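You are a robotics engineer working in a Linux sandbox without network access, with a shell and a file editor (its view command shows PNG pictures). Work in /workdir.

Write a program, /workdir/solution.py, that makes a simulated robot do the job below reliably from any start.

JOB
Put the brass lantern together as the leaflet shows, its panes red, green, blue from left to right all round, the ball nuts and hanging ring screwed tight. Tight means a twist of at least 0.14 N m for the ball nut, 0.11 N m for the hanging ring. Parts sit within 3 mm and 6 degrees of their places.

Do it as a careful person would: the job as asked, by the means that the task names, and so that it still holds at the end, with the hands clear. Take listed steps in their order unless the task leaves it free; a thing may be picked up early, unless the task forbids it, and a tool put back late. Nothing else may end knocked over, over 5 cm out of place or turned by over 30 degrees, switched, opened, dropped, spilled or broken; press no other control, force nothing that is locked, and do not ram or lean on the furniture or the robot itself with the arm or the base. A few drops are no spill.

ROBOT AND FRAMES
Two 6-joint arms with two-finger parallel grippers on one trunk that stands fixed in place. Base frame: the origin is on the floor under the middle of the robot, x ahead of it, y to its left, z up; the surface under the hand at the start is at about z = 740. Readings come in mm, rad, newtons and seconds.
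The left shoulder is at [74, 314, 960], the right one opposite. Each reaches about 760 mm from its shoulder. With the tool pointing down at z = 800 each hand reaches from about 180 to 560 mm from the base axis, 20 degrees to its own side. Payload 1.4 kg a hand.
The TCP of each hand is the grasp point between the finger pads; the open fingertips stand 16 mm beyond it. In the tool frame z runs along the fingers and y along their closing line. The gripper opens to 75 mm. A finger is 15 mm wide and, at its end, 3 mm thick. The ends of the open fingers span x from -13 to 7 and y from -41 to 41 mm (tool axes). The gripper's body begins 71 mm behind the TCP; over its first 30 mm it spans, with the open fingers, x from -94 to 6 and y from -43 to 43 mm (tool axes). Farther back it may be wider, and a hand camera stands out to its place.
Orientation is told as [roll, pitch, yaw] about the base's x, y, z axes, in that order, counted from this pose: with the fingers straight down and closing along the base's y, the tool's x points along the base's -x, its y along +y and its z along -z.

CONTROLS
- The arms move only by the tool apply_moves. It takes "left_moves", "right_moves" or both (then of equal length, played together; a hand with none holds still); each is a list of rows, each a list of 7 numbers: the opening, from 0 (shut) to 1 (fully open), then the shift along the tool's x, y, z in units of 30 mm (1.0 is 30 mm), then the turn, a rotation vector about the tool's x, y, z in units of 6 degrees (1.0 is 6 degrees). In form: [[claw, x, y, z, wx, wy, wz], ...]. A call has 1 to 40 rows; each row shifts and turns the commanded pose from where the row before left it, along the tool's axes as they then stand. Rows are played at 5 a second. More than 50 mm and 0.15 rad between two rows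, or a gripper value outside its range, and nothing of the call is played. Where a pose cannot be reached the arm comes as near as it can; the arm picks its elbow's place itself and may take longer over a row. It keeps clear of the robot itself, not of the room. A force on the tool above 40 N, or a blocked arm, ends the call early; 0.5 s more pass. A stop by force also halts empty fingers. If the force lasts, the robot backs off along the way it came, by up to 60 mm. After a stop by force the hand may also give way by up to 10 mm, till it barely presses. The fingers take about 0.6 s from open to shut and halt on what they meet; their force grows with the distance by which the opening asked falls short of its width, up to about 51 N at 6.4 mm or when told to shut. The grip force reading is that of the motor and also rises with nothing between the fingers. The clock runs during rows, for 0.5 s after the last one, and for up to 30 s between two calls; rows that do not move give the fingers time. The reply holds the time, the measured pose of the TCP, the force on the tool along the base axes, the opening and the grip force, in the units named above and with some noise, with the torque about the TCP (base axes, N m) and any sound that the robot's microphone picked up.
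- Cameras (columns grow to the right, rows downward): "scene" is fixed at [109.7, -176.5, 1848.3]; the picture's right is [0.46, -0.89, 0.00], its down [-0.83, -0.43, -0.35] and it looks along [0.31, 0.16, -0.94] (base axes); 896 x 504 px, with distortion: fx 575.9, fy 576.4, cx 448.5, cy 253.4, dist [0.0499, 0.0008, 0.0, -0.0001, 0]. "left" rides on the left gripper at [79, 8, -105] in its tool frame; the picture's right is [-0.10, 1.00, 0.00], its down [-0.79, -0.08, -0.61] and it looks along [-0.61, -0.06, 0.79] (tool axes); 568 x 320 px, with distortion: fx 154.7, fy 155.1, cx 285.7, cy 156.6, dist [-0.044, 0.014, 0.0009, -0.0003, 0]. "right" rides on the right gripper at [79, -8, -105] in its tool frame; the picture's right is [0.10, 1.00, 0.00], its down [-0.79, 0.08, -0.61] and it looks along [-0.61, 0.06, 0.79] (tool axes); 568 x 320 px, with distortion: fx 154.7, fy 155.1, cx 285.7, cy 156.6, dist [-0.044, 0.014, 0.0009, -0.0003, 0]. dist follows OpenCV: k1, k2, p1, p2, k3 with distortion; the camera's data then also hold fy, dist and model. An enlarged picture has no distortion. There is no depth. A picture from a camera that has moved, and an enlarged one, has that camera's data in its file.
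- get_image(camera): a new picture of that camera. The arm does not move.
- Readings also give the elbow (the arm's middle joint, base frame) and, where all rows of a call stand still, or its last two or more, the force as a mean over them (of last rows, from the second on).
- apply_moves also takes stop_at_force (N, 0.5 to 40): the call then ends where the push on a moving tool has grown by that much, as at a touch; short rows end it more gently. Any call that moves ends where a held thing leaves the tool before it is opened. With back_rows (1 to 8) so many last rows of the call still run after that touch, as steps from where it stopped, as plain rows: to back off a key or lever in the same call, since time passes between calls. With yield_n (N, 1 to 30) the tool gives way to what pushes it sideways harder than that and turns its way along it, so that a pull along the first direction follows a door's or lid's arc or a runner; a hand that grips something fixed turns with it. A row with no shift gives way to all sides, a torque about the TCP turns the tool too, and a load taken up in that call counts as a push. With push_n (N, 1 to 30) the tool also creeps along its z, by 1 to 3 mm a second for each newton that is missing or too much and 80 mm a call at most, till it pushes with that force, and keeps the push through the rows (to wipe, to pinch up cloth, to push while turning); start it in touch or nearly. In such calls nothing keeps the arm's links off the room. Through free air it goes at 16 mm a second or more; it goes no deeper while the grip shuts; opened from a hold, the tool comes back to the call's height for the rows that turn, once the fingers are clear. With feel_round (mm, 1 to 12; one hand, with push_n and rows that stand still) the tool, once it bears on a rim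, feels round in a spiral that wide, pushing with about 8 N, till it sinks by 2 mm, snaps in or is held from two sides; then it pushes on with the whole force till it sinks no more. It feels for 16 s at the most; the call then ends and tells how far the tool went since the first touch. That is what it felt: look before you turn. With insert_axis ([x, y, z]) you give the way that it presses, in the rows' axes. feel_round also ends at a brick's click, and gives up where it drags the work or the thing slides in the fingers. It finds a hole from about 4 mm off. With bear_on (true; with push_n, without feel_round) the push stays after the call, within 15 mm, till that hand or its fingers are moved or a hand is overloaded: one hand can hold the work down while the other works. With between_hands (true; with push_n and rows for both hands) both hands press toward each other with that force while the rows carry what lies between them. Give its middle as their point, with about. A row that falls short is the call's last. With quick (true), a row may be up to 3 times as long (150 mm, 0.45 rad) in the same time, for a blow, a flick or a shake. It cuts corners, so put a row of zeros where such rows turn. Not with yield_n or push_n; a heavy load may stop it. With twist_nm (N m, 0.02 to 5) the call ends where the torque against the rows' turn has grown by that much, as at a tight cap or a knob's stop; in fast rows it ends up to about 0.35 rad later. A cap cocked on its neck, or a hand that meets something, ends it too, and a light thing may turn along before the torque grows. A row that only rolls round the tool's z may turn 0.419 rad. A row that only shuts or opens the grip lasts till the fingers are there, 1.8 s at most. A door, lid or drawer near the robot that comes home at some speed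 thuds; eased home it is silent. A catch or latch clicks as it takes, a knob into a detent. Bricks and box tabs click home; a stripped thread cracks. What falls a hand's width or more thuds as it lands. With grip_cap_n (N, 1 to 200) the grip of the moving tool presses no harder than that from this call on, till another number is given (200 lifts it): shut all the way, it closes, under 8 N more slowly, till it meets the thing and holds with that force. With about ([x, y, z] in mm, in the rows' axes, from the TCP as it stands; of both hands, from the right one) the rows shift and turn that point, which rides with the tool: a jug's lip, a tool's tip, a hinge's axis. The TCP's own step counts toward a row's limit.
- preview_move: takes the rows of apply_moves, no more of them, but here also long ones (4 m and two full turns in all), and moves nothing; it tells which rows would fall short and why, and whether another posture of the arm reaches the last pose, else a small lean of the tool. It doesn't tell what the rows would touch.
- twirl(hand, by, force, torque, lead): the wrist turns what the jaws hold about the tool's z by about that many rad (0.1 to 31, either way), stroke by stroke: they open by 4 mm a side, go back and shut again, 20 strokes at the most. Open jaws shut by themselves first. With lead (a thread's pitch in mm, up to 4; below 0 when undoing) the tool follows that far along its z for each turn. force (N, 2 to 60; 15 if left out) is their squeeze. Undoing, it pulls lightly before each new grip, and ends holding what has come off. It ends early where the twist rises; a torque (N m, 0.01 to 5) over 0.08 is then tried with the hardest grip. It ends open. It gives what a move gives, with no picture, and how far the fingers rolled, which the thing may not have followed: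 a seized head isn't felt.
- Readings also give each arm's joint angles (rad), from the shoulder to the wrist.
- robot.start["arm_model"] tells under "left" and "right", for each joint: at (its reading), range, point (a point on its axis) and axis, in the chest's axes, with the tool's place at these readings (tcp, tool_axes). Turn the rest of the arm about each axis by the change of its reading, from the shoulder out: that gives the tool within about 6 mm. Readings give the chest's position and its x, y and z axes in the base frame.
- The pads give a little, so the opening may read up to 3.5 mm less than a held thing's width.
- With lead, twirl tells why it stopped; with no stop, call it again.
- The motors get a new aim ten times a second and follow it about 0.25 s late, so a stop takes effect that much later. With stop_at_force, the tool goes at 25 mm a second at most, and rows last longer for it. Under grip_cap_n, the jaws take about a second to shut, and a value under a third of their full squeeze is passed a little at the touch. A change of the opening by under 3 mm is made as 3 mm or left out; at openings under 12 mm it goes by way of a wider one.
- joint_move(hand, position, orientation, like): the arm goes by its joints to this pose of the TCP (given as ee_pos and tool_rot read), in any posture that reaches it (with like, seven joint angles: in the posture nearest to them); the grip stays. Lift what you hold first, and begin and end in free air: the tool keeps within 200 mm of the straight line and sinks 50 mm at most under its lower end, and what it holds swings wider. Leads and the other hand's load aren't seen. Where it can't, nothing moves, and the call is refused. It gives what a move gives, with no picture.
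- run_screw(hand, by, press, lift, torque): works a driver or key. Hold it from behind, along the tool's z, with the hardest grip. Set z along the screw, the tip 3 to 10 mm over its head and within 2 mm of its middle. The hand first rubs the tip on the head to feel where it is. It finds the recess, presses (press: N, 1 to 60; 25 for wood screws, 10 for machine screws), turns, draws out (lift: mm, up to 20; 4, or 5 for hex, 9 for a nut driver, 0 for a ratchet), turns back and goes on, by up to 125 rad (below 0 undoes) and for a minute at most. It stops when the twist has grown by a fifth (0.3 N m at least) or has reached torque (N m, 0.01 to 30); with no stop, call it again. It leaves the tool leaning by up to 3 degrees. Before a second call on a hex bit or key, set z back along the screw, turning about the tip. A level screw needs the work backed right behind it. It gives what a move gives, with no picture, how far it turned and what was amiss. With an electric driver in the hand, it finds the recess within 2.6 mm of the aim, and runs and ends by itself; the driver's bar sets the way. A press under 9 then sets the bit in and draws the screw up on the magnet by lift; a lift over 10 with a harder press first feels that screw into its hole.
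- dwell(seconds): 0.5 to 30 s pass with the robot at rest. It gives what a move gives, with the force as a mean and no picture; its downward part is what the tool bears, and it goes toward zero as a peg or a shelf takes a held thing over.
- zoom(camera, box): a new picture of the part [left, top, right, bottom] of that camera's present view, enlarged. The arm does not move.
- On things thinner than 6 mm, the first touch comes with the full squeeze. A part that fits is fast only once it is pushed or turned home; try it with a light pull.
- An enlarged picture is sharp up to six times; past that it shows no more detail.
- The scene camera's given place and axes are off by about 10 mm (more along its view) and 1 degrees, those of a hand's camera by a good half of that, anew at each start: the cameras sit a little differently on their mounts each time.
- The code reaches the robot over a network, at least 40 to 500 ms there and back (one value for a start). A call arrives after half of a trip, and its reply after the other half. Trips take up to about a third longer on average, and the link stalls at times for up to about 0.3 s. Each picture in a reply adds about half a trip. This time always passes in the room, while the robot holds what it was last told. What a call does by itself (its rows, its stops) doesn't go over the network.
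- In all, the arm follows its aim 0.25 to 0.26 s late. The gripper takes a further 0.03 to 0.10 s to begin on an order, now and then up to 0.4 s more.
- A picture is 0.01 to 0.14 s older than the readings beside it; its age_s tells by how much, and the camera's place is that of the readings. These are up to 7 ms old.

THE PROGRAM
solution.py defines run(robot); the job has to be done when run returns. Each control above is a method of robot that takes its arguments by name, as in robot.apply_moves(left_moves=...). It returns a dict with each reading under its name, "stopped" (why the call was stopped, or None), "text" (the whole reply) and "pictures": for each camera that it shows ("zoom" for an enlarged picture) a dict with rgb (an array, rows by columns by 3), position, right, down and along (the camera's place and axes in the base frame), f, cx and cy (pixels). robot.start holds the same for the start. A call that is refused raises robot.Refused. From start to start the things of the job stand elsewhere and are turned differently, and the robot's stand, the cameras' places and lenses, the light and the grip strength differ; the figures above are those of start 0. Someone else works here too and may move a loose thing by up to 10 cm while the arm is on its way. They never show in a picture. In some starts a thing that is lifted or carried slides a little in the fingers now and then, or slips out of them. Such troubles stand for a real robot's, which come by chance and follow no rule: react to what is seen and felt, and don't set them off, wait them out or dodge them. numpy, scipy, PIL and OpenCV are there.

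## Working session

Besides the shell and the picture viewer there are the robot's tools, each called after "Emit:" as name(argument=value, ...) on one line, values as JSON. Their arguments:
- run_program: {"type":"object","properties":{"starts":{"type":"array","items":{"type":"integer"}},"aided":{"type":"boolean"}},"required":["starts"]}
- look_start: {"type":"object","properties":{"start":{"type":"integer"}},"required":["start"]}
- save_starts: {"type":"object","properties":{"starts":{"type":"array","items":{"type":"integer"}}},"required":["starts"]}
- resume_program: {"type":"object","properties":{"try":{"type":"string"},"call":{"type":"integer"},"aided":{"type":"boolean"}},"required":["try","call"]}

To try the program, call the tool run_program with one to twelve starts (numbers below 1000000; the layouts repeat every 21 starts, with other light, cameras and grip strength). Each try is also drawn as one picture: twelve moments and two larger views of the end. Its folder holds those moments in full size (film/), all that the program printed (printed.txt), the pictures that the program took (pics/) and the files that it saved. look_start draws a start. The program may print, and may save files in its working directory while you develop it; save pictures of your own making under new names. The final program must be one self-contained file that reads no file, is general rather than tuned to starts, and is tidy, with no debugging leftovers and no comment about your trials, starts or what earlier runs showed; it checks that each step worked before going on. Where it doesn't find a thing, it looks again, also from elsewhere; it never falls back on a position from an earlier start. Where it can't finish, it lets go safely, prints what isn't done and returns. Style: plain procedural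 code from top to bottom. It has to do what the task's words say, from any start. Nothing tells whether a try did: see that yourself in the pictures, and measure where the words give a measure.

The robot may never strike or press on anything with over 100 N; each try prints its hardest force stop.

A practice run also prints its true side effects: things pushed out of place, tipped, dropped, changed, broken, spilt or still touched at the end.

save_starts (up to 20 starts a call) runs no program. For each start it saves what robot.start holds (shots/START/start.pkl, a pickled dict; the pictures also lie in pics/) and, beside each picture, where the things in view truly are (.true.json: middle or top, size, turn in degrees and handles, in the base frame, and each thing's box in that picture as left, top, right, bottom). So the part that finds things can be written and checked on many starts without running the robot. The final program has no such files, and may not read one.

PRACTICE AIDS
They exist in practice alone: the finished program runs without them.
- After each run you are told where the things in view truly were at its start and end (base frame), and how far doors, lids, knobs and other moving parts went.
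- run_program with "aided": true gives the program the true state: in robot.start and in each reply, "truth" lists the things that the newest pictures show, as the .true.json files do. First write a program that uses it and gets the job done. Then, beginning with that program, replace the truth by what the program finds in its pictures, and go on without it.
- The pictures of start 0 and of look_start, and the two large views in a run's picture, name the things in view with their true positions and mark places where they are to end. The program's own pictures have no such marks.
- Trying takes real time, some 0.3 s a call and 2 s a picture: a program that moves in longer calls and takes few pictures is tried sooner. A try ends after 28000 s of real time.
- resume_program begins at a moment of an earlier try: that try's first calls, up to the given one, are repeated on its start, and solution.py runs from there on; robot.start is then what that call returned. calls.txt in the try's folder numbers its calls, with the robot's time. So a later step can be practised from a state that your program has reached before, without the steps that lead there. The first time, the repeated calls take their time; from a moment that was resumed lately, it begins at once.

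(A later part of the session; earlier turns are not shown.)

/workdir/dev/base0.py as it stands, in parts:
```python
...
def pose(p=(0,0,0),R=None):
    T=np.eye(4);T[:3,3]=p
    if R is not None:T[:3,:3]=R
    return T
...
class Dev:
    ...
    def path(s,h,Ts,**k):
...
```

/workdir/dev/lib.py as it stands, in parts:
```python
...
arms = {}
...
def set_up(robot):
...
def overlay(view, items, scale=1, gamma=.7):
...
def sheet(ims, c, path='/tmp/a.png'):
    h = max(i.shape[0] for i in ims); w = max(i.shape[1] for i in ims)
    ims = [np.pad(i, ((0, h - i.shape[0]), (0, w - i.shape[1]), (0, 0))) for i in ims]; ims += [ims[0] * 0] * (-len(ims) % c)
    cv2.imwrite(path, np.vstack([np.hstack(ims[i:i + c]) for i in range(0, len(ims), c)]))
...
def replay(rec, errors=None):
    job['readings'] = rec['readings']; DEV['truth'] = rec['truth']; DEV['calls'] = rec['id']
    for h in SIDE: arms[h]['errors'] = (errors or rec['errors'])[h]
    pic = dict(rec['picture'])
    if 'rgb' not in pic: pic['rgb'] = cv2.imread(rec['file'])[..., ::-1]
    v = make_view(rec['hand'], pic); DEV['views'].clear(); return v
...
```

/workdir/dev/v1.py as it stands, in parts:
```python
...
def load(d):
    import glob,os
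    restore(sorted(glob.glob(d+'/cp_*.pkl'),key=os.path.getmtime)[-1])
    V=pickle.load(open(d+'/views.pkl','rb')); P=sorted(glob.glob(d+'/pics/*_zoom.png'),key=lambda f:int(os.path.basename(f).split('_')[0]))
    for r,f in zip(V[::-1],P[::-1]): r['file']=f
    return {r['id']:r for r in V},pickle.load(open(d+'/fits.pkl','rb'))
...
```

Emit:
run_program(starts=[40,33,43,45,47,49,52,56])

```text
start 40: the program ran to its end; ended at 1619 s after 878 calls; force stops 0; side effects: none; picture: runs/017_start40/film.png
truly, at the start (base frame, mm): lantern frame middle [530.0, -120.0, 818.0], turned -90.0 degrees; lantern pane middle [455.0, 210.0, 803.0], turned -90.0 degrees; lantern pane middle [455.0, 125.0, 803.0], turned -90.0 degrees; lantern pane middle [535.0, 210.0, 803.0], turned -90.0 degrees; lantern pane middle [455.0, 40.0, 803.0], turned -90.0 degrees; lantern pane middle [535.0, 125.0, 803.0], turned -90.0 degrees; lantern pane middle [535.0, 40.0, 803.0], turned -90.0 degrees; candle cup middle [453.0, -274.0, 760.0], turned -92.0 degrees; lantern candle middle [529.0, -303.0, 780.0], turned 71.0 degrees; crown plate middle [488.0, -543.0, 760.0], turned -92.0 degrees; lantern dome middle [438.0, -367.0, 795.0], turned -84.0 degrees; ball nut middle [409.0, 317.0, 754.0], turned 133.0 degrees; ball nut middle [393.0, 341.0, 751.0], turned -166.0 degrees; ball nut middle [469.0, 284.0, 759.0], turned -157.0 degrees; hanging ring middle [525.0, 335.0, 774.0], turned -90.0 degrees; pane rack board middle [495.0, 180.0, 754.0], turned -90.0 degrees
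truly, at the end (base frame, mm): lantern frame middle [286.0, 99.0, 818.0], turned -84.0 degrees; lantern pane middle [341.0, 105.0, 823.0], turned -83.0 degrees; lantern pane middle [309.0, 149.0, 823.0], turned -24.0 degrees; lantern pane middle [319.0, 55.0, 823.0], turned 36.0 degrees; lantern pane middle [232.0, 92.0, 823.0], turned -83.0 degrees; lantern pane middle [264.0, 48.0, 823.0], turned -23.0 degrees; lantern pane middle [254.0, 143.0, 823.0], turned 36.0 degrees; candle cup middle [286.0, 99.0, 780.0], turned 5.0 degrees; lantern candle middle [286.0, 98.0, 804.0], turned 104.0 degrees; crown plate middle [286.0, 99.0, 884.0], turned 36.0 degrees; lantern dome middle [286.0, 99.0, 928.0], turned 34.0 degrees; ball nut middle [228.0, 124.0, 902.0], turned -156.0 degrees; ball nut middle [337.0, 136.0, 902.0], turned -157.0 degrees; ball nut middle [293.0, 35.0, 902.0], turned -177.0 degrees; hanging ring middle [286.0, 99.0, 993.0], turned 22.0 degrees; lantern parts board middle [491.0, -435.0, 748.0], turned -92.0 degrees
truly, parts that move: water pump slides from 0 (shut) to 24 (open) mm: -0 at the start, -0 to -0 on the way, -0 at the end
-0.2 -0.1 p1
[818 1507s r1662 c105] steer grip change 3.4 0.4 3.0 0.6 -1.9 -0.2 
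     808 4.9 -0.7 17.8 0.8 -1.9 -0.5 | 58/49/54/56 
     811 -0.9 -0.9 16.3 0.0 -0.1 -0.1 | 57/49/55/54 
     814 0.9 -0.3 12.4 -0.2 -0.4 0.3 | 57/49/54/54 
     817 -0.3 0.2 11.8 -0.0 0.3 -0.0 | 59/49/53/57 
[819 1509s r1665 c105] lower True 11.8(-0.3 0.2 F1) 3.2(-0.2 -0.2 F7)
   ! apply_moves stopped in row 5 (left hand): the torque grew by the amount asked; the commanded pose is now the measured one []
[874 1608s r1811 c107] tighten 0.22 4.5/3 2.2/1 1.7/6 1.2/3 0.7/4 -0.4/0 -1.5/1 -0.7/-1 -1.1/-12! 11 9 22
[874 1608s r1811 c107] screw True 
     824 0.0 0.2 3.7 0.0 -0.3 -123.6 | 51/53/59/58 
     844 -0.7 -0.3 1.1 -1.3 -0.2 -105.8 | 51/53/60/55 WIDE
     851 -1.0 -0.7 0.0 -0.9 -0.3 -105.3 | 52/53/58/55 WIDE
     859 -0.2 0.4 0.8 -1.5 0.8 -127.6 | 53/53/48/49 
     866 -0.3 0.1 0.4 -1.8 0.4 -126.6 | 53/53/43/48 
[876 1611s r1814 c107] SEATED ring
The lantern is put together.
[878 1619s r1820 c108] end
                                                                                                                                                                                                                                                                                                                                                                                                                                                                                                                                                                                                                                                                                                                                                                                                                                                                                                                                                                                                                                                                                                                                                                                                                                                                                                                                                                                                                                                                                                                                           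                 .

start 33: the program ran to its end; ended at 1422 s after 863 calls; force stops 0; side effects: none; picture: runs/017_start33/film.png
truly, at the start (base frame, mm): lantern frame middle [530.0, -120.0, 818.0], turned -90.0 degrees; lantern pane middle [455.0, 210.0, 803.0], turned -90.0 degrees; lantern pane middle [455.0, 125.0, 803.0], turned -90.0 degrees; lantern pane middle [535.0, 210.0, 803.0], turned -90.0 degrees; lantern pane middle [455.0, 40.0, 803.0], turned -90.0 degrees; lantern pane middle [535.0, 125.0, 803.0], turned -90.0 degrees; lantern pane middle [535.0, 40.0, 803.0], turned -90.0 degrees; candle cup middle [444.0, -245.0, 760.0], turned -68.0 degrees; lantern candle middle [426.0, -373.0, 780.0], turned 50.0 degrees; crown plate middle [495.0, -538.0, 760.0], turned -90.0 degrees; lantern dome middle [533.0, -382.0, 795.0], turned 66.0 degrees; ball nut middle [450.0, 280.0, 762.0], turned -90.0 degrees; ball nut middle [450.0, 335.0, 762.0], turned -90.0 degrees; ball nut middle [587.0, 261.0, 752.0], turned -64.0 degrees; hanging ring middle [540.0, 339.0, 756.0], turned -7.0 degrees; lantern parts board middle [495.0, -430.0, 748.0], turned -90.0 degrees
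truly, at the end (base frame, mm): lantern frame middle [289.0, 97.0, 818.0], turned -83.0 degrees; lantern pane middle [343.0, 104.0, 823.0], turned -82.0 degrees; lantern pane middle [310.0, 148.0, 823.0], turned -22.0 degrees; lantern pane middle [322.0, 53.0, 823.0], turned 37.0 degrees; lantern pane middle [234.0, 91.0, 823.0], turned -82.0 degrees; lantern pane middle [268.0, 47.0, 823.0], turned -22.0 degrees; lantern pane middle [256.0, 141.0, 823.0], turned 37.0 degrees; candle cup middle [289.0, 97.0, 780.0], turned 25.0 degrees; lantern candle middle [288.0, 97.0, 804.0], turned 63.0 degrees; crown plate middle [289.0, 97.0, 884.0], turned 37.0 degrees; lantern dome middle [289.0, 97.0, 928.0], turned 95.0 degrees; ball nut middle [339.0, 136.0, 902.0], turned -54.0 degrees; ball nut middle [230.0, 122.0, 902.0], turned -104.0 degrees; ball nut middle [297.0, 34.0, 902.0], turned -164.0 degrees; hanging ring middle [289.0, 97.0, 993.0], turned -159.0 degrees; lantern parts board middle [495.0, -430.0, 748.0], turned -90.0 degrees
truly, parts that move: water pump slides from 0 (shut) to 24 (open) mm: -0 at the start, -0 to -0 on the way, -0 at the end
2 c102] grasp l ring gap 20.9 60 nudge 0.2 -1.5 0.3 fit -0.5 0.1 0.5 0.1 0.3 -1.7 p1
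[806 1321s r1536 c104] steer grip change -2.5 0.3 2.2 0.2 3.1 0.4 
     796 -3.3 1.6 16.6 0.1 2.8 0.3 | 57/47/57/56 
     799 0.3 1.1 14.8 0.6 0.2 -0.9 | 59/46/55/54 
     802 0.8 0.4 12.9 -0.2 -0.4 0.7 | 59/46/57/54 
     805 0.1 -0.6 13.7 -0.3 -0.1 -0.0 | 58/46/56/58 
[807 1323s r1538 c104] lower True 13.7(0.1 -0.6 F-1) 3.1(0.4 -0.1 F10)
   ! apply_moves stopped in row 6 (left hand): the torque grew by the amount asked; the commanded pose is now the measured one []
[859 1412s r1669 c105] tighten 0.36 4.5/1 2.3/4 1.8/3 1.3/-1 0.8/-3 0.1/-1 -0.4/4 -1.3/4 -1.3/-18! 5 5 36
[859 1412s r1669 c105] screw True 
     812 -0.2 -0.2 3.8 -0.3 -0.0 57.2 | 56/48/62/58 
     833 0.3 -0.1 1.6 -2.8 -0.8 68.1 | 56/49/54/49 
     843 -0.1 -0.8 0.2 -4.6 1.6 66.1 | 57/47/54/45 
     851 0.2 -0.4 0.2 -2.9 -0.3 68.4 | 56/47/50/47 
[861 1414s r1670 c105] SEATED ring
The lantern is put together.
[863 1422s r1676 c106] end
                                                                                                                                                                                                                                                                                                                                                                                                                                                                                                                                                                                                                                                                                                                                                                                                                                                                                                                                                                                                                                                                                                                                                                                                                                                                                                                                                                                                                                                                                                                                               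             .

start 43: the program ran to its end; ended at 1742 s after 908 calls; force stops 0; side effects: none; picture: runs/017_start43/film.png
truly, at the start (base frame, mm): lantern frame middle [530.0, 30.0, 818.0], turned -90.0 degrees; lantern pane middle [455.0, 360.0, 803.0], turned -90.0 degrees; lantern pane middle [455.0, 275.0, 803.0], turned -90.0 degrees; lantern pane middle [535.0, 360.0, 803.0], turned -90.0 degrees; lantern pane middle [455.0, 190.0, 803.0], turned -90.0 degrees; lantern pane middle [535.0, 275.0, 803.0], turned -90.0 degrees; lantern pane middle [535.0, 190.0, 803.0], turned -90.0 degrees; candle cup middle [452.0, -120.0, 760.0], turned -90.0 degrees; lantern candle middle [538.0, -120.0, 780.0], turned -90.0 degrees; crown plate middle [495.0, -388.0, 760.0], turned -90.0 degrees; lantern dome middle [403.0, -223.0, 794.0], turned -132.0 degrees; ball nut middle [450.0, 430.0, 762.0], turned -90.0 degrees; ball nut middle [470.0, 472.0, 759.0], turned -121.0 degrees; ball nut middle [575.0, 407.0, 759.0], turned -56.0 degrees; hanging ring middle [582.0, 463.0, 751.0], turned -16.0 degrees; lantern parts board middle [495.0, -280.0, 748.0], turned -90.0 degrees
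truly, at the end (base frame, mm): lantern frame middle [283.0, 100.0, 818.0], turned -94.0 degrees; lantern pane middle [314.0, 146.0, 823.0], turned -33.0 degrees; lantern pane middle [307.0, 51.0, 823.0], turned -154.0 degrees; lantern pane middle [228.0, 105.0, 823.0], turned -94.0 degrees; lantern pane middle [252.0, 56.0, 823.0], turned 146.0 degrees; candle cup middle [283.0, 101.0, 780.0], turned 1.0 degrees; lantern candle middle [283.0, 101.0, 804.0], turned -37.0 degrees; crown plate middle [282.0, 100.0, 884.0], turned 26.0 degrees; lantern dome middle [282.0, 100.0, 928.0], turned -157.0 degrees; ball nut middle [340.0, 128.0, 902.0], turned -69.0 degrees; ball nut middle [230.0, 136.0, 902.0], turned -120.0 degrees; ball nut middle [278.0, 37.0, 902.0], turned -111.0 degrees; hanging ring middle [282.0, 100.0, 993.0], turned -156.0 degrees; pane rack board middle [495.0, 330.0, 754.0], turned -90.0 degrees; lantern parts board middle [495.0, -280.0, 748.0], turned -90.0 degrees
104] grasp l ring gap 21.1 61 nudge -0.0 -1.0 -0.0 fit -0.4 -0.2 0.3 0.0 0.2 -0.4 p1
[851 1624s r1790 c105] steer grip change -1.9 -0.8 2.5 0.1 2.9 -1.1 
     841 -1.5 -0.5 19.4 1.1 2.6 -0.8 | 55/54/59/52 
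     844 -0.4 1.0 12.1 -1.3 1.9 -1.6 | 53/54/56/51 
     847 0.6 -0.9 13.2 0.4 -1.3 2.0 | 55/53/58/52 
     850 -0.5 -0.2 12.7 0.5 -0.6 -0.4 | 52/54/58/52 
[852 1627s r1793 c106] lower True 12.7(-0.5 -0.2 F-1) 3.6(-0.4 0.3 F7)
   ! apply_moves stopped in row 6 (left hand): the torque grew by the amount asked; the commanded pose is now the measured one []
[904 1731s r1950 c106] tighten 0.24 4.5/0 2.4/1 1.9/1 1.4/1 0.9/-1 0.2/0 -0.3/0 -0.8/1 -1.1/-24! 1 12 15 24
[904 1731s r1950 c106] screw True 
     857 -0.3 -0.1 3.9 1.7 0.1 54.5 | 51/52/63/55 
     876 -0.2 0.0 1.7 1.6 0.7 55.0 | 54/53/62/57 
     887 0.0 0.2 0.7 1.3 1.4 57.1 | 51/52/60/59 
     893 -0.0 0.2 0.4 1.7 -0.3 58.4 | 53/52/62/58 
[906 1734s r1952 c106] SEATED ring
The lantern is put together.
[908 1742s r1959 c107] end
                                                                                                                                                                                                                                                                                                                                                                                                                                                                                                                                                                                                                                                                                                                                                                                                                                                                                                                                                                                                                                                                                                                                                                                                                                                                                                                                                                                                                                                                                                                                                            .

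start 45: the program ran to its end; ended at 1523 s after 890 calls; force stops 0; side effects: none; picture: runs/017_start45/film.png
truly, at the start (base frame, mm): lantern frame middle [530.0, -20.0, 818.0], turned -90.0 degrees; lantern pane middle [455.0, 310.0, 803.0], turned -90.0 degrees; lantern pane middle [455.0, 225.0, 803.0], turned -90.0 degrees; lantern pane middle [535.0, 310.0, 803.0], turned -90.0 degrees; lantern pane middle [455.0, 140.0, 803.0], turned -90.0 degrees; lantern pane middle [535.0, 225.0, 803.0], turned -90.0 degrees; lantern pane middle [535.0, 140.0, 803.0], turned -90.0 degrees; candle cup middle [405.0, -144.0, 758.0], turned 36.0 degrees; lantern candle middle [538.0, -170.0, 780.0], turned -90.0 degrees; crown plate middle [495.0, -438.0, 760.0], turned -90.0 degrees; lantern dome middle [434.0, -246.0, 795.0], turned -6.0 degrees; ball nut middle [424.0, 388.0, 759.0], turned -68.0 degrees; ball nut middle [484.0, 432.0, 759.0], turned -136.0 degrees; ball nut middle [541.0, 380.0, 759.0], turned 138.0 degrees; hanging ring middle [554.0, 462.0, 753.0], turned -146.0 degrees; lantern parts board middle [495.0, -330.0, 748.0], turned -90.0 degrees
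truly, at the end (base frame, mm): lantern frame middle [298.0, 100.0, 818.0], turned -29.0 degrees; lantern pane middle [326.0, 53.0, 823.0], turned 31.0 degrees; lantern pane middle [353.0, 101.0, 823.0], turned -88.0 degrees; lantern pane middle [272.0, 52.0, 823.0], turned 151.0 degrees; lantern pane middle [270.0, 148.0, 823.0], turned 31.0 degrees; lantern pane middle [243.0, 100.0, 823.0], turned -89.0 degrees; lantern pane middle [325.0, 148.0, 823.0], turned -29.0 degrees; candle cup middle [298.0, 101.0, 780.0], turned 68.0 degrees; lantern candle middle [299.0, 101.0, 804.0], turned -65.0 degrees; crown plate middle [298.0, 101.0, 884.0], turned 91.0 degrees; lantern dome middle [298.0, 101.0, 928.0], turned 29.0 degrees; ball nut middle [353.0, 69.0, 902.0], turned -120.0 degrees; ball nut middle [297.0, 164.0, 902.0], turned -114.0 degrees; ball nut middle [243.0, 68.0, 902.0], turned -103.0 degrees; hanging ring middle [298.0, 101.0, 993.0], turned -152.0 degrees; lantern parts board middle [495.0, -330.0, 748.0], turned -90.0 degrees
truly, parts that move: water pump slides from 0 (shut) to 24 (open) mm: -0 at the start, -0 to -0 on the way, -0 at the end
t 18.0 yaw -156.6
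[821 1397s r1570 c107] located ring 339.1 413.4 761.7 t1 off 10 52/60 
[827 1407s r1578 c107] grasp l ring gap 21.1 61 nudge -0.4 1.4 0.0 fit -0.8 -0.2 1.0 -0.4 0.1 -0.1 p0
[837 1422s r1599 c108] steer grip change -0.5 0.5 2.2 0.6 0.9 0.5 
     833 -1.1 1.4 19.9 1.0 0.5 0.6 | 58/57/56/51 
     836 0.6 -0.4 14.0 0.4 0.4 0.0 | 58/58/58/52 
[838 1424s r1601 c108] lower True 14.0(0.6 -0.4 F1) 3.0(0.7 -0.1 F11)
   ! apply_moves stopped in row 5 (left hand): the torque grew by the amount asked; the commanded pose is now the measured one []
[886 1513s r1737 c109] tighten 0.21 4.5/1 2.0/1 1.5/-3 1.0/1 0.5/2 0.1/5 -0.4/-3 -1.0/1 -1.5/-17! 4 16 21
[886 1513s r1737 c109] screw True 
     843 -0.3 -0.1 3.5 -0.3 0.8 47.0 | 53/58/60/56 
     862 0.1 -0.1 1.6 -1.0 0.4 44.4 | 54/60/46/47 
     872 -0.2 -0.3 0.5 -0.6 0.8 45.0 | 53/60/46/48 
     879 -0.3 -0.3 -0.1 -0.7 1.1 44.5 | 53/59/47/47 
[888 1515s r1739 c109] SEATED ring
The lantern is put together.
[890 1523s r1746 c110] end
                                                                                                                                                                                                                                                                                                                                                                                                                                                                                                                                                                                                                                                                                                                                                                                                                                                                                                                                                                                                                                                                                                                                                                                                                                                                                                                                                                                                                                                                            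                                                                                .

start 47: the program ran to its end; ended at 1488 s after 860 calls; force stops 0; side effects: none; picture: runs/017_start47/film.png
truly, at the start (base frame, mm): lantern frame middle [530.0, -20.0, 818.0], turned -90.0 degrees; lantern pane middle [455.0, 310.0, 803.0], turned -90.0 degrees; lantern pane middle [455.0, 225.0, 803.0], turned -90.0 degrees; lantern pane middle [535.0, 310.0, 803.0], turned -90.0 degrees; lantern pane middle [455.0, 140.0, 803.0], turned -90.0 degrees; lantern pane middle [535.0, 225.0, 803.0], turned -90.0 degrees; lantern pane middle [535.0, 140.0, 803.0], turned -90.0 degrees; candle cup middle [465.0, -168.0, 760.0], turned -94.0 degrees; lantern candle middle [551.0, -173.0, 780.0], turned -94.0 degrees; crown plate middle [491.0, -438.0, 760.0], turned -94.0 degrees; lantern dome middle [454.0, -261.0, 795.0], turned -12.0 degrees; ball nut middle [450.0, 380.0, 762.0], turned -90.0 degrees; ball nut middle [410.0, 411.0, 754.0], turned -160.0 degrees; ball nut middle [525.0, 380.0, 762.0], turned -90.0 degrees; hanging ring middle [525.0, 435.0, 774.0], turned -90.0 degrees; lantern parts board middle [498.0, -330.0, 748.0], turned -94.0 degrees
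truly, at the end (base frame, mm): lantern frame middle [282.0, 102.0, 818.0], turned -143.0 degrees; lantern pane middle [315.0, 57.0, 823.0], turned 37.0 degrees; lantern pane middle [337.0, 108.0, 823.0], turned -83.0 degrees; lantern pane middle [260.0, 52.0, 823.0], turned 157.0 degrees; lantern pane middle [250.0, 146.0, 823.0], turned 36.0 degrees; lantern pane middle [228.0, 96.0, 823.0], turned -83.0 degrees; lantern pane middle [304.0, 152.0, 823.0], turned -23.0 degrees; candle cup middle [282.0, 102.0, 780.0], turned -50.0 degrees; lantern candle middle [282.0, 101.0, 804.0], turned -36.0 degrees; crown plate middle [283.0, 102.0, 884.0], turned -23.0 degrees; lantern dome middle [283.0, 102.0, 928.0], turned 34.0 degrees; ball nut middle [231.0, 64.0, 902.0], turned -149.0 degrees; ball nut middle [275.0, 165.0, 902.0], turned -126.0 degrees; ball nut middle [341.0, 76.0, 902.0], turned -49.0 degrees; hanging ring middle [283.0, 102.0, 993.0], turned 20.0 degrees; lantern parts board middle [498.0, -330.0, 748.0], turned -94.0 degrees
truly, parts that move: water pump slides from 0 (shut) to 24 (open) mm: -0 at the start, -0 to -0 on the way, -0 at the end
3.5 438.4 772.5 t2 off 4 55/60 
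[787 1358s r1536 c100] grasp l ring gap 21.1 58 nudge -2.2 -1.8 1.4 fit 0.3 0.0 0.7 0.5 -0.1 0.0 p2
[797 1376s r1556 c102] steer grip change 0.7 -0.0 0.4 0.4 -0.8 1.8 
     793 1.7 -1.7 16.2 0.3 -0.3 1.8 | 60/49/58/55 
     796 -0.2 -0.2 12.8 0.6 -0.6 0.1 | 58/49/55/56 
[798 1378s r1559 c102] lower True 12.8(-0.2 -0.2 F-2) 3.7(-0.4 0.4 F8)
   ! apply_moves stopped in row 7 (left hand): the torque grew by the amount asked; the commanded pose is now the measured one []
[856 1476s r1702 c102] tighten 0.35 4.5/2 2.3/3 1.8/-6 1.3/0 0.8/0 -0.1/0 -0.4/2 -1.0/1 -1.4/-18! 2 2 35
[856 1476s r1702 c102] screw True 
     803 0.5 0.5 3.8 1.8 0.7 -119.3 | 54/48/59/58 
     822 -0.3 0.1 1.4 -1.4 2.3 -121.6 | 53/48/46/50 
     830 -0.2 0.2 1.1 -1.4 2.5 -121.3 | 54/48/49/48 
     838 -0.2 0.4 0.5 -0.7 2.3 -121.0 | 55/48/46/48 
     847 -0.3 0.3 0.1 -1.1 2.8 -119.5 | 56/48/47/50 
[858 1479s r1705 c102] SEATED ring
The lantern is put together.
[860 1488s r1712 c103] end
                                                                                                                                                                                                                                                                                                                                                                                                                                                                                                                                                                                                                                                                                                                                                                                                                                                                                                                                                                                                                                                                                                                                                                                                                                                                                                                                                                                                                                                                                          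                                                                  .

start 49: the program ran to its end; ended at 1643 s after 861 calls; force stops 1, the hardest at 40 N; side effects: none; picture: runs/017_start49/film.png
truly, at the start (base frame, mm): lantern frame middle [530.0, 80.0, 818.0], turned -90.0 degrees; lantern pane middle [455.0, 410.0, 803.0], turned -90.0 degrees; lantern pane middle [455.0, 325.0, 803.0], turned -90.0 degrees; lantern pane middle [535.0, 410.0, 803.0], turned -90.0 degrees; lantern pane middle [455.0, 240.0, 803.0], turned -90.0 degrees; lantern pane middle [535.0, 325.0, 803.0], turned -90.0 degrees; lantern pane middle [535.0, 240.0, 803.0], turned -90.0 degrees; candle cup middle [465.0, -67.0, 760.0], turned -89.0 degrees; lantern candle middle [551.0, -65.0, 780.0], turned -89.0 degrees; crown plate middle [513.0, -334.0, 760.0], turned -89.0 degrees; lantern dome middle [510.0, -173.0, 795.0], turned -59.0 degrees; ball nut middle [386.0, 481.0, 751.0], turned -173.0 degrees; ball nut middle [418.0, 533.0, 759.0], turned -105.0 degrees; ball nut middle [632.0, 439.0, 751.0], turned -164.0 degrees; hanging ring middle [525.0, 535.0, 774.0], turned -90.0 degrees; pane rack board middle [495.0, 380.0, 754.0], turned -90.0 degrees
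truly, at the end (base frame, mm): lantern frame middle [277.0, 93.0, 818.0], turned -99.0 degrees; lantern pane middle [223.0, 102.0, 823.0], turned 81.0 degrees; lantern pane middle [312.0, 136.0, 823.0], turned -39.0 degrees; lantern pane middle [258.0, 144.0, 823.0], turned -159.0 degrees; lantern pane middle [332.0, 85.0, 823.0], turned -99.0 degrees; lantern pane middle [243.0, 50.0, 823.0], turned 142.0 degrees; lantern pane middle [296.0, 41.0, 823.0], turned 21.0 degrees; candle cup middle [277.0, 93.0, 780.0], turned -10.0 degrees; lantern candle middle [278.0, 94.0, 804.0], turned -39.0 degrees; crown plate middle [277.0, 92.0, 884.0], turned 21.0 degrees; lantern dome middle [277.0, 93.0, 928.0], turned 79.0 degrees; ball nut middle [336.0, 116.0, 902.0], turned 77.0 degrees; ball nut middle [228.0, 133.0, 902.0], turned -134.0 degrees; ball nut middle [267.0, 30.0, 902.0], turned 164.0 degrees; hanging ring middle [277.0, 93.0, 993.0], turned 47.0 degrees; pane rack board middle [495.0, 380.0, 754.0], turned -90.0 degrees
hange -0.7 0.4 3.1 0.7 1.8 3.1 
     787 -0.1 -3.2 18.5 0.4 2.9 3.6 | 41/52/53/57 
     790 -1.2 0.2 15.9 -0.2 0.2 0.3 | 40/53/56/56 
     793 -1.5 -0.2 12.6 0.1 -0.8 -0.1 | 41/52/56/55 
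     796 1.5 0.1 12.6 -0.3 0.6 0.3 | 40/53/56/56 
     799 1.4 -0.3 12.9 0.0 0.1 0.2 | 40/53/55/57 
     802 -0.2 0.5 13.2 0.4 -0.4 -0.0 | 41/54/53/55 
[804 1527s r1697 c100] lower True 13.2(-0.2 0.5 F-2) 4.5(-0.3 0.5 F8)
   ! apply_moves stopped in row 4 (left hand): the torque grew by the amount asked; the commanded pose is now the measured one []
[857 1632s r1851 c101] tighten 0.38 4.5/0 1.9/-3 1.4/1 0.9/0 0.4/2 0.0/-1 -0.5/-1 -1.2/2 -1.3/-16! 0 12 16 20 38
[857 1632s r1851 c101] screw True 
     809 0.2 -0.1 3.4 1.3 -0.4 -149.1 | 49/48/56/60 
     830 -0.1 -0.1 1.5 0.6 -0.5 -133.4 | 47/50/50/56 
     840 -0.5 -0.5 0.3 -0.2 -0.6 -132.9 | 47/49/50/56 WIDE
     848 -0.0 -0.2 0.2 0.5 -1.1 -143.7 | 49/50/37/46 
[859 1635s r1854 c101] SEATED ring
The lantern is put together.
[861 1642s r1859 c101] end
                                                                                                                                                                                                                                                                                                                                                                                                                                                                                                                                                                                                                                                                                                                                                                                                                                                                                                                                                                                                                                                                                                                                                                                                                                                                                                                                                                                                                                                                                                                                                            .

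start 52: the program ran to its end; ended at 191 s after 88 calls; force stops 0; side effects: none; picture: runs/017_start52/film.png
truly, at the start (base frame, mm): lantern frame middle [519.0, -67.0, 818.0], turned -21.0 degrees; lantern pane middle [505.0, 260.0, 803.0], turned -90.0 degrees; lantern pane middle [505.0, 175.0, 803.0], turned -90.0 degrees; lantern pane middle [585.0, 260.0, 803.0], turned -90.0 degrees; lantern pane middle [505.0, 90.0, 803.0], turned -90.0 degrees; lantern pane middle [585.0, 175.0, 803.0], turned -90.0 degrees; lantern pane middle [585.0, 90.0, 803.0], turned -90.0 degrees; candle cup middle [492.0, -230.0, 760.0], turned -89.0 degrees; lantern candle middle [604.0, -334.0, 780.0], turned 122.0 degrees; crown plate middle [537.0, -498.0, 760.0], turned -90.0 degrees; lantern dome middle [493.0, -316.0, 795.0], turned -175.0 degrees; ball nut middle [487.0, 342.0, 759.0], turned 17.0 degrees; ball nut middle [500.0, 385.0, 762.0], turned -90.0 degrees; ball nut middle [575.0, 330.0, 762.0], turned -90.0 degrees; hanging ring middle [554.0, 366.0, 756.0], turned 17.0 degrees; pane rack board middle [545.0, 230.0, 754.0], turned -90.0 degrees
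truly, at the end (base frame, mm): lantern frame middle [519.0, -67.0, 818.0], turned -21.0 degrees; lantern pane middle [505.0, 260.0, 803.0], turned -90.0 degrees; lantern pane middle [505.0, 175.0, 803.0], turned -90.0 degrees; lantern pane middle [585.0, 260.0, 803.0], turned -90.0 degrees; lantern pane middle [505.0, 90.0, 803.0], turned -90.0 degrees; lantern pane middle [585.0, 175.0, 803.0], turned -90.0 degrees; lantern pane middle [585.0, 90.0, 803.0], turned -90.0 degrees; candle cup middle [492.0, -230.0, 760.0], turned -89.0 degrees; lantern candle middle [604.0, -334.0, 780.0], turned 122.0 degrees; crown plate middle [537.0, -498.0, 760.0], turned -90.0 degrees; lantern dome middle [493.0, -316.0, 795.0], turned -175.0 degrees; ball nut middle [487.0, 342.0, 759.0], turned 17.0 degrees; ball nut middle [500.0, 385.0, 762.0], turned -90.0 degrees; ball nut middle [575.0, 330.0, 762.0], turned -90.0 degrees; hanging ring middle [554.0, 366.0, 756.0], turned 17.0 degrees; lantern parts board middle [536.0, -390.0, 748.0], turned -89.0 degrees
truly, parts that move: water pump slides from 0 (shut) to 24 (open) mm: -0 at the start, -0 to -0 on the way, -0 at the end
Stopped: not found: pane. Not built in: crown, dome, cup, candle, pane, pane, pane, pane, pane, pane, ring, nut, nut, nut.
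[88 191s r236 c37] end
                                                                                                                                                                                                                                                                                                                                                                                                                                                                                                                                                                                                                                                                                                                                                                                                                                                                                                                                                                                                                                                                                                                                                                                                                                                                                                                                                                                                                                                                                                                                                            .

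start 56: the program ran to its end; ended at 1517 s after 897 calls; force stops 0; side effects: none; picture: runs/017_start56/film.png
truly, at the start (base frame, mm): lantern frame middle [530.0, -70.0, 818.0], turned -90.0 degrees; lantern pane middle [455.0, 260.0, 803.0], turned -90.0 degrees; lantern pane middle [455.0, 175.0, 803.0], turned -90.0 degrees; lantern pane middle [535.0, 260.0, 803.0], turned -90.0 degrees; lantern pane middle [455.0, 90.0, 803.0], turned -90.0 degrees; lantern pane middle [535.0, 175.0, 803.0], turned -90.0 degrees; lantern pane middle [535.0, 90.0, 803.0], turned -90.0 degrees; candle cup middle [554.0, -337.0, 760.0], turned -36.0 degrees; lantern candle middle [532.0, -216.0, 780.0], turned -91.0 degrees; crown plate middle [483.0, -483.0, 760.0], turned -91.0 degrees; lantern dome middle [460.0, -314.0, 795.0], turned 82.0 degrees; ball nut middle [397.0, 336.0, 750.0], turned 179.0 degrees; ball nut middle [450.0, 385.0, 762.0], turned -90.0 degrees; ball nut middle [606.0, 363.0, 751.0], turned 11.0 degrees; hanging ring middle [567.0, 425.0, 749.0], turned -69.0 degrees; pane rack board middle [495.0, 230.0, 754.0], turned -90.0 degrees
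truly, at the end (base frame, mm): lantern frame middle [292.0, 101.0, 818.0], turned -87.0 degrees; lantern pane middle [347.0, 104.0, 823.0], turned -86.0 degrees; lantern pane middle [317.0, 150.0, 823.0], turned -26.0 degrees; lantern pane middle [322.0, 54.0, 823.0], turned 34.0 degrees; lantern pane middle [237.0, 98.0, 823.0], turned -86.0 degrees; lantern pane middle [267.0, 52.0, 823.0], turned -27.0 degrees; lantern pane middle [262.0, 148.0, 823.0], turned 33.0 degrees; candle cup middle [292.0, 102.0, 780.0], turned 58.0 degrees; lantern candle middle [292.0, 102.0, 804.0], turned -75.0 degrees; crown plate middle [292.0, 101.0, 884.0], turned 33.0 degrees; lantern dome middle [292.0, 102.0, 928.0], turned -149.0 degrees; ball nut middle [345.0, 136.0, 902.0], turned -70.0 degrees; ball nut middle [235.0, 130.0, 902.0], turned -115.0 degrees; ball nut middle [296.0, 38.0, 902.0], turned -11.0 degrees; hanging ring middle [292.0, 102.0, 993.0], turned -150.0 degrees; lantern parts board middle [485.0, -375.0, 748.0], turned -91.0 degrees
truly, parts that move: water pump slides from 0 (shut) to 24 (open) mm: -0 at the start, -0 to -0 on the way, -0 at the end
822 2.3 -0.7 15.5 -1.0 -0.7 -0.4 | 56/53/58/51 
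     825 0.8 -0.4 14.0 1.0 -0.2 -1.2 | 57/50/55/51 
     828 -1.0 -0.6 13.2 -0.3 -0.3 1.2 | 56/51/56/52 
     831 -1.6 -0.3 12.7 -0.5 0.4 0.8 | 58/51/55/51 
     834 -1.4 -0.8 12.0 -0.2 1.1 1.1 | 57/51/58/51 
     837 0.1 1.0 13.4 -0.2 0.8 -0.4 | 56/51/57/53 
[839 1414s r1593 c109] lower True 13.4(0.1 1.0 F-3) 3.8(0.7 0.3 F8)
   ! apply_moves stopped in row 5 (left hand): the torque grew by the amount asked; the commanded pose is now the measured one []
[893 1506s r1731 c109] tighten 0.24 4.5/4 2.3/3 1.8/-1 1.3/0 0.8/3 -0.0/6 -0.6/2 -0.9/2 -1.2/-15! 2 16 15 24
[893 1506s r1731 c109] screw True 
     844 0.4 0.1 3.8 0.5 0.5 -131.2 | 52/48/58/58 
     862 0.1 0.1 1.5 0.4 0.9 -127.7 | 53/49/61/59 
     869 0.1 0.1 0.9 1.6 1.4 -126.6 | 52/49/62/57 
     878 0.1 0.2 0.6 -0.5 0.8 -124.5 | 53/50/60/57 
     885 0.1 0.2 0.3 -0.3 1.1 -121.0 | 51/45/63/57 
[895 1508s r1733 c109] SEATED ring
The lantern is put together.
[897 1517s r1739 c110] end
                                                                                                                                                                                                                                                                                                                                                                                                                                                                                                                                                                                                                                                                                                                                                                                                                                                                                                                                                                                                                                                                                                                                                                                                                                                                                                                                                                                                                                                                                                          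                                                  .
```

View /workdir/runs/017_start40/film.png

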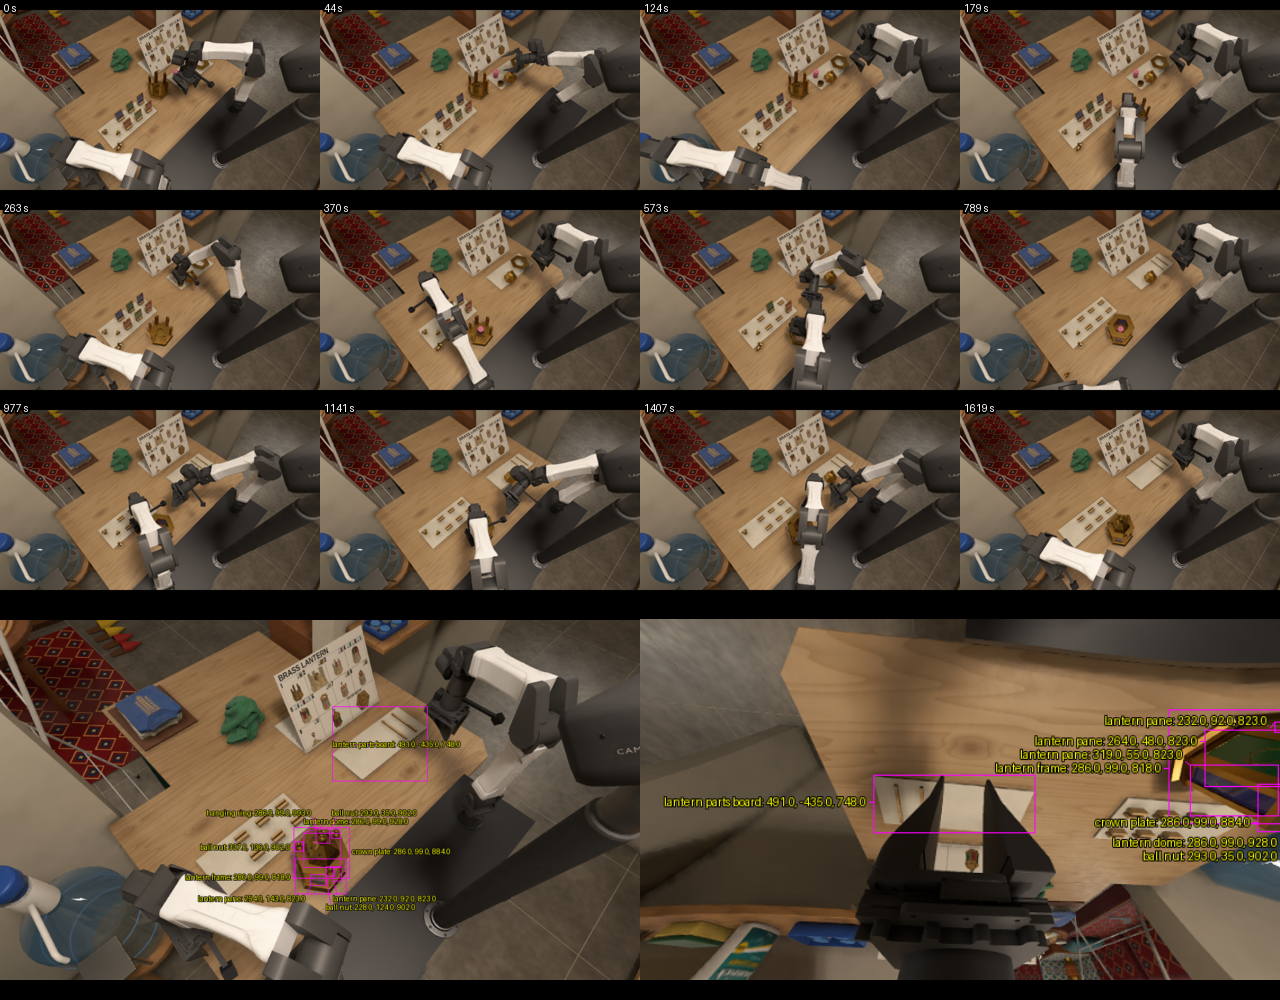

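```bash
cd /workdir; cp -r dev/src dev/src_017; cat > dev/odd.sh <<'E'
#!/bin/bash
# odd.sh RUN : the unusual lines of each try
for d in /workdir/runs/$1_start*; do echo "== $(basename $d)"; grep -n -i -E "fail|NOT SEATED|SEARCHED|   !|   ~|False|Stopped|error|Traceback" $d/printed.txt | grep -v "torque grew" | sed 's/; the commanded pose.*//; s/ r[0-9]* c[0-9]*\]/]/' | cut -c1-${2:-150}; done
E
bash dev/odd.sh 017; grep -h -E "drag|pulled" runs/017_start{40,43,45,49}/printed.txt | cut -c1-330
```

```text
== 017_start33
167:[757 1249s] GRASP FAILED l ring gap 53.9 60 nudge -2.9 0.4 0.4 fit -0.6 -1.9 -0.6 0.5 0.8 -0.1 p36
== 017_start40
20:[148 317s] located candle 512.8 -329.7 780.7 t1 off 39 61/59 SEARCHED
== 017_start43
175:   ! apply_moves stopped in row 5 (left hand): the held thing left the tool
176:[785 1504s] failed: glide left from lift
177:[787 1507s] failed: lift left from stand_up
== 017_start45
2:   ! apply_moves stopped in row 7 (right hand): the held thing left the tool
6:   ! apply_moves stopped in row 6 (left hand): the held thing left the tool
64:[292 520s] enter False 115.2(-0.4 -1.0 F-2) 110.7(-0.7 -2.0 F15) 110.7(-1.4 -1.9 F16) 111.0(-2.2 -2.8 F16) 110.9(-1.1 -2.5 F17) 110.6(-1.7 -1.0 F16
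== 017_start47
== 017_start49
143:   ! apply_moves stopped in row 1 (left hand): the force on the tool passed its limit at 40 N (the readings are from after the stop)
144:[635 1215s] GRASP FAILED l nut gap 39.2 57 nudge -1.9 1.6 -0.1 fit 1.0 -1.1 0.1 0.1 -0.0 -0.0 p35
== 017_start52
1:Stopped: not found: pane. Not built in: crown, dome, cup, candle, pane, pane, pane, pane, pane, pane, ring, nut, nut, nut.
== 017_start56
71:[311 542s] located pane 523.8 86.7 801.4 t0 off 1 63/60 SEARCHED
131:[560 944s] located nut 516.0 324.4 762.7 t2 off 97 65/65 SEARCHED
[65 153s r176 c34] drag [-228.    0.    0.] went [-230.    2.    7.] turn [-0. -0.  0.]  F[-4,0,7]W[2,-3,1] F[-3,1,7]W[9,-7,-11] F[-2,1,7]W[8,-6,-11] F[-2,1,7]W[6,-4,-13] F[-3,2,7]W[5,-6,-10] F[-3,2,7]W[6,-6,-10] F[-3,2,7]W[5,-5,-10]
[69 160s r183 c35] pulled [-228.    0.    0.] [ 299.4 -100.3  740. ] tilt 0.0 yaw 36.9
[84 189s r209 c38] drag [-19. 200.   0.] went [-20. 202.   2.] turn [ 1.  0. -1.]  F[0,4,7]W[1,0,2] F[-1,4,7]W[-2,-2,-12] F[-1,4,7]W[2,-6,-11] F[-1,4,7]W[6,-8,-13] F[-1,4,7]W[3,-6,-11] F[-1,4,7]W[5,-7,-11]
[88 198s r219 c39] pulled [-19. 200.   0.] [277.9 102.8 740. ] tilt 0.0 yaw 37.7
[65 161s r213 c34] drag [-230.    0.    0.] went [-231.   -1.    5.] turn [ 0.  0. -0.]  F[-4,0,7]W[0,0,2] F[-3,0,7]W[6,4,-12] F[-3,-1,7]W[7,5,-11] F[-3,-1,7]W[7,3,-10] F[-3,-1,7]W[7,3,-10] F[-3,-1,7]W[2,0,-12] F[-3,-1,7]W[4,2,-10]
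[69 167s r221 c35] pulled [-230.    0.    0.] [299.7  19.5 740. ] tilt 0.0 yaw 24.9
[80 193s r242 c37] drag [-20.  81.   0.] went [-16.  83.   1.] turn [ 0. -1.  0.]  F[-1,4,7]W[1,2,0] F[-1,4,7]W[1,-4,-10] F[-2,3,7]W[0,-4,-9]
[84 199s r249 c38] pulled [-20.  81.   0.] [281.9 100.2 740. ] tilt 0.0 yaw 25.4
[67 156s r195 c36] drag [-220.    0.    0.] went [-219.   -1.   13.] turn [1. 1. 0.]  F[-4,0,7]W[-6,-5,1] F[-3,-1,7]W[-1,-6,-14] F[-2,-1,7]W[8,7,-11] F[-2,-2,7]W[10,10,-11] F[-2,-2,7]W[5,4,-10] F[-2,-1,7]W[5,4,-11]
[71 162s r201 c37] pulled [-220.    0.    0.] [321.8  -1.2 740. ] tilt 0.0 yaw -3.1
[84 188s r225 c39] drag [-42. 101.   0.] went [-42.  97.  12.] turn [ 0.  1. -0.]  F[-2,4,7]W[-4,2,-1] F[-1,3,7]W[-6,0,-12] F[-1,3,7]W[3,-4,-10] F[0,2,7]W[2,-4,-12]
[88 195s r233 c41] pulled [-42. 101.   0.] [300.8  63.7 740. ] tilt 0.0 yaw -32.2
[99 213s r252 c43] drag [-21.  36.   0.] went [-19.  38.   0.] turn [ 0. -1. -1.]  F[-2,3,7]W[-2,1,2] F[-2,3,7]W[3,-4,-11]
[103 220s r259 c45] pulled [-21.  36.   0.] [287.2  97.4 740. ] tilt 0.0 yaw -29.3
[65 165s r214 c34] drag [-255.   28.    0.] went [-256.   26.    5.] turn [-1. -1. -0.]  F[-4,0,7]W[3,3,2] F[-3,0,7]W[2,0,-12] F[-2,-1,7]W[13,11,-10] F[-2,-1,7]W[6,2,-11] F[-2,-1,7]W[10,10,-11] F[-2,-1,7]W[5,3,-10] F[-2,-1,7]W[6,8,-12]
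[69 172s r222 c35] pulled [-255.   28.    0.] [281.3  87.2 740. ] tilt 0.0 yaw 20.8
```

Emit:
save_starts(starts=[52])

```text
shots/52: start.pkl, pics/000_scene.true.json, pics/000_right.true.json, pics/000_left.true.json
```

```bash
cd /workdir/dev; cat > t34.py <<'E'
from lib import *
import pickle,glob,os,sys,lib
def load0(d,n):
    class B: start=pickle.load(open('../shots/%d/start.pkl'%n,'rb'))
    set_up(B)
    V=pickle.load(open(d+'/views.pkl','rb')); P=sorted(glob.glob(d+'/pics/*_zoom.png'),key=lambda f:int(os.path.basename(f).split('_')[0]))
    for r,f in zip(V[::-1],P[::-1]): r['file']=f
    return {r['id']:r for r in V},pickle.load(open(d+'/fits.pkl','rb'))
if __name__=='__main__':
    R,F=load0('../runs/017_start52',52)
    print(sorted(R)); print(arms['left']['wood'],arms['right']['wood'])
    for f in F:
        if f['by']=='match' and f['kinds']==['pane']: print(f['ids'],f['after'][0][:3,3].round(),np.round(f['scores'],2))
E
python3 t34.py
```

```text
[2, 4, 6, 8, 10, 12, 14, 16, 19, 21, 23, 25, 27, 29, 31, 34, 36, 38, 40, 42, 44, 46, 48, 50, 52, 54, 56, 58, 60, 62, 64, 66, 68, 70, 72, 74, 76, 78, 80, 82, 84, 86]
[0.27 0.37] [0.23 0.36]
[44, 46, 48] [497. 263. 745.] [0.58]
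[44, 46, 48] [497. 263. 745.] [0.58]
[44, 46, 48] [497. 263. 745.] [0.59]
[42, 44, 46] [498. 178. 743.] [0.67]
[42, 44, 46] [498. 178. 744.] [0.67]
[42, 44, 46] [498. 178. 744.] [0.67]
[42, 46, 48] [575. 265. 747.] [0.63]
[42, 44, 46, 48] [576. 265. 746.] [0.65]
[42, 44, 46, 48] [577. 264. 746.] [0.66]
[42, 46, 48] [569. 265. 750.] [0.61]
[44, 46] [580. 178. 744.] [0.65]
[44, 46] [580. 178. 744.] [0.64]
[44] [587. 180. 745.] [0.64]
[42, 44, 46] [583. 179. 742.] [0.66]
[42, 44, 46] [578.  93. 745.] [0.62]
[42, 44, 46] [581.  92. 743.] [0.62]
[42, 44, 46] [581.  92. 744.] [0.61]
```

```bash
cd /workdir/dev; cat > t35.py <<'E'
from t34 import *
R,F=load0('../runs/017_start52',52)
ims=[]
for i in (42,44,62,80):
    v=replay(R[i]); im=overlay(v,[],1)
    m=np.dstack([v['masks'][c] for c in ('blue','green','red')]); ims+=[im,((m+.5)*255).astype(np.uint8)]
sheet(ims,2)
E
rm -f /tmp/a.png; python3 t35.py
```

```text
(no output)
```

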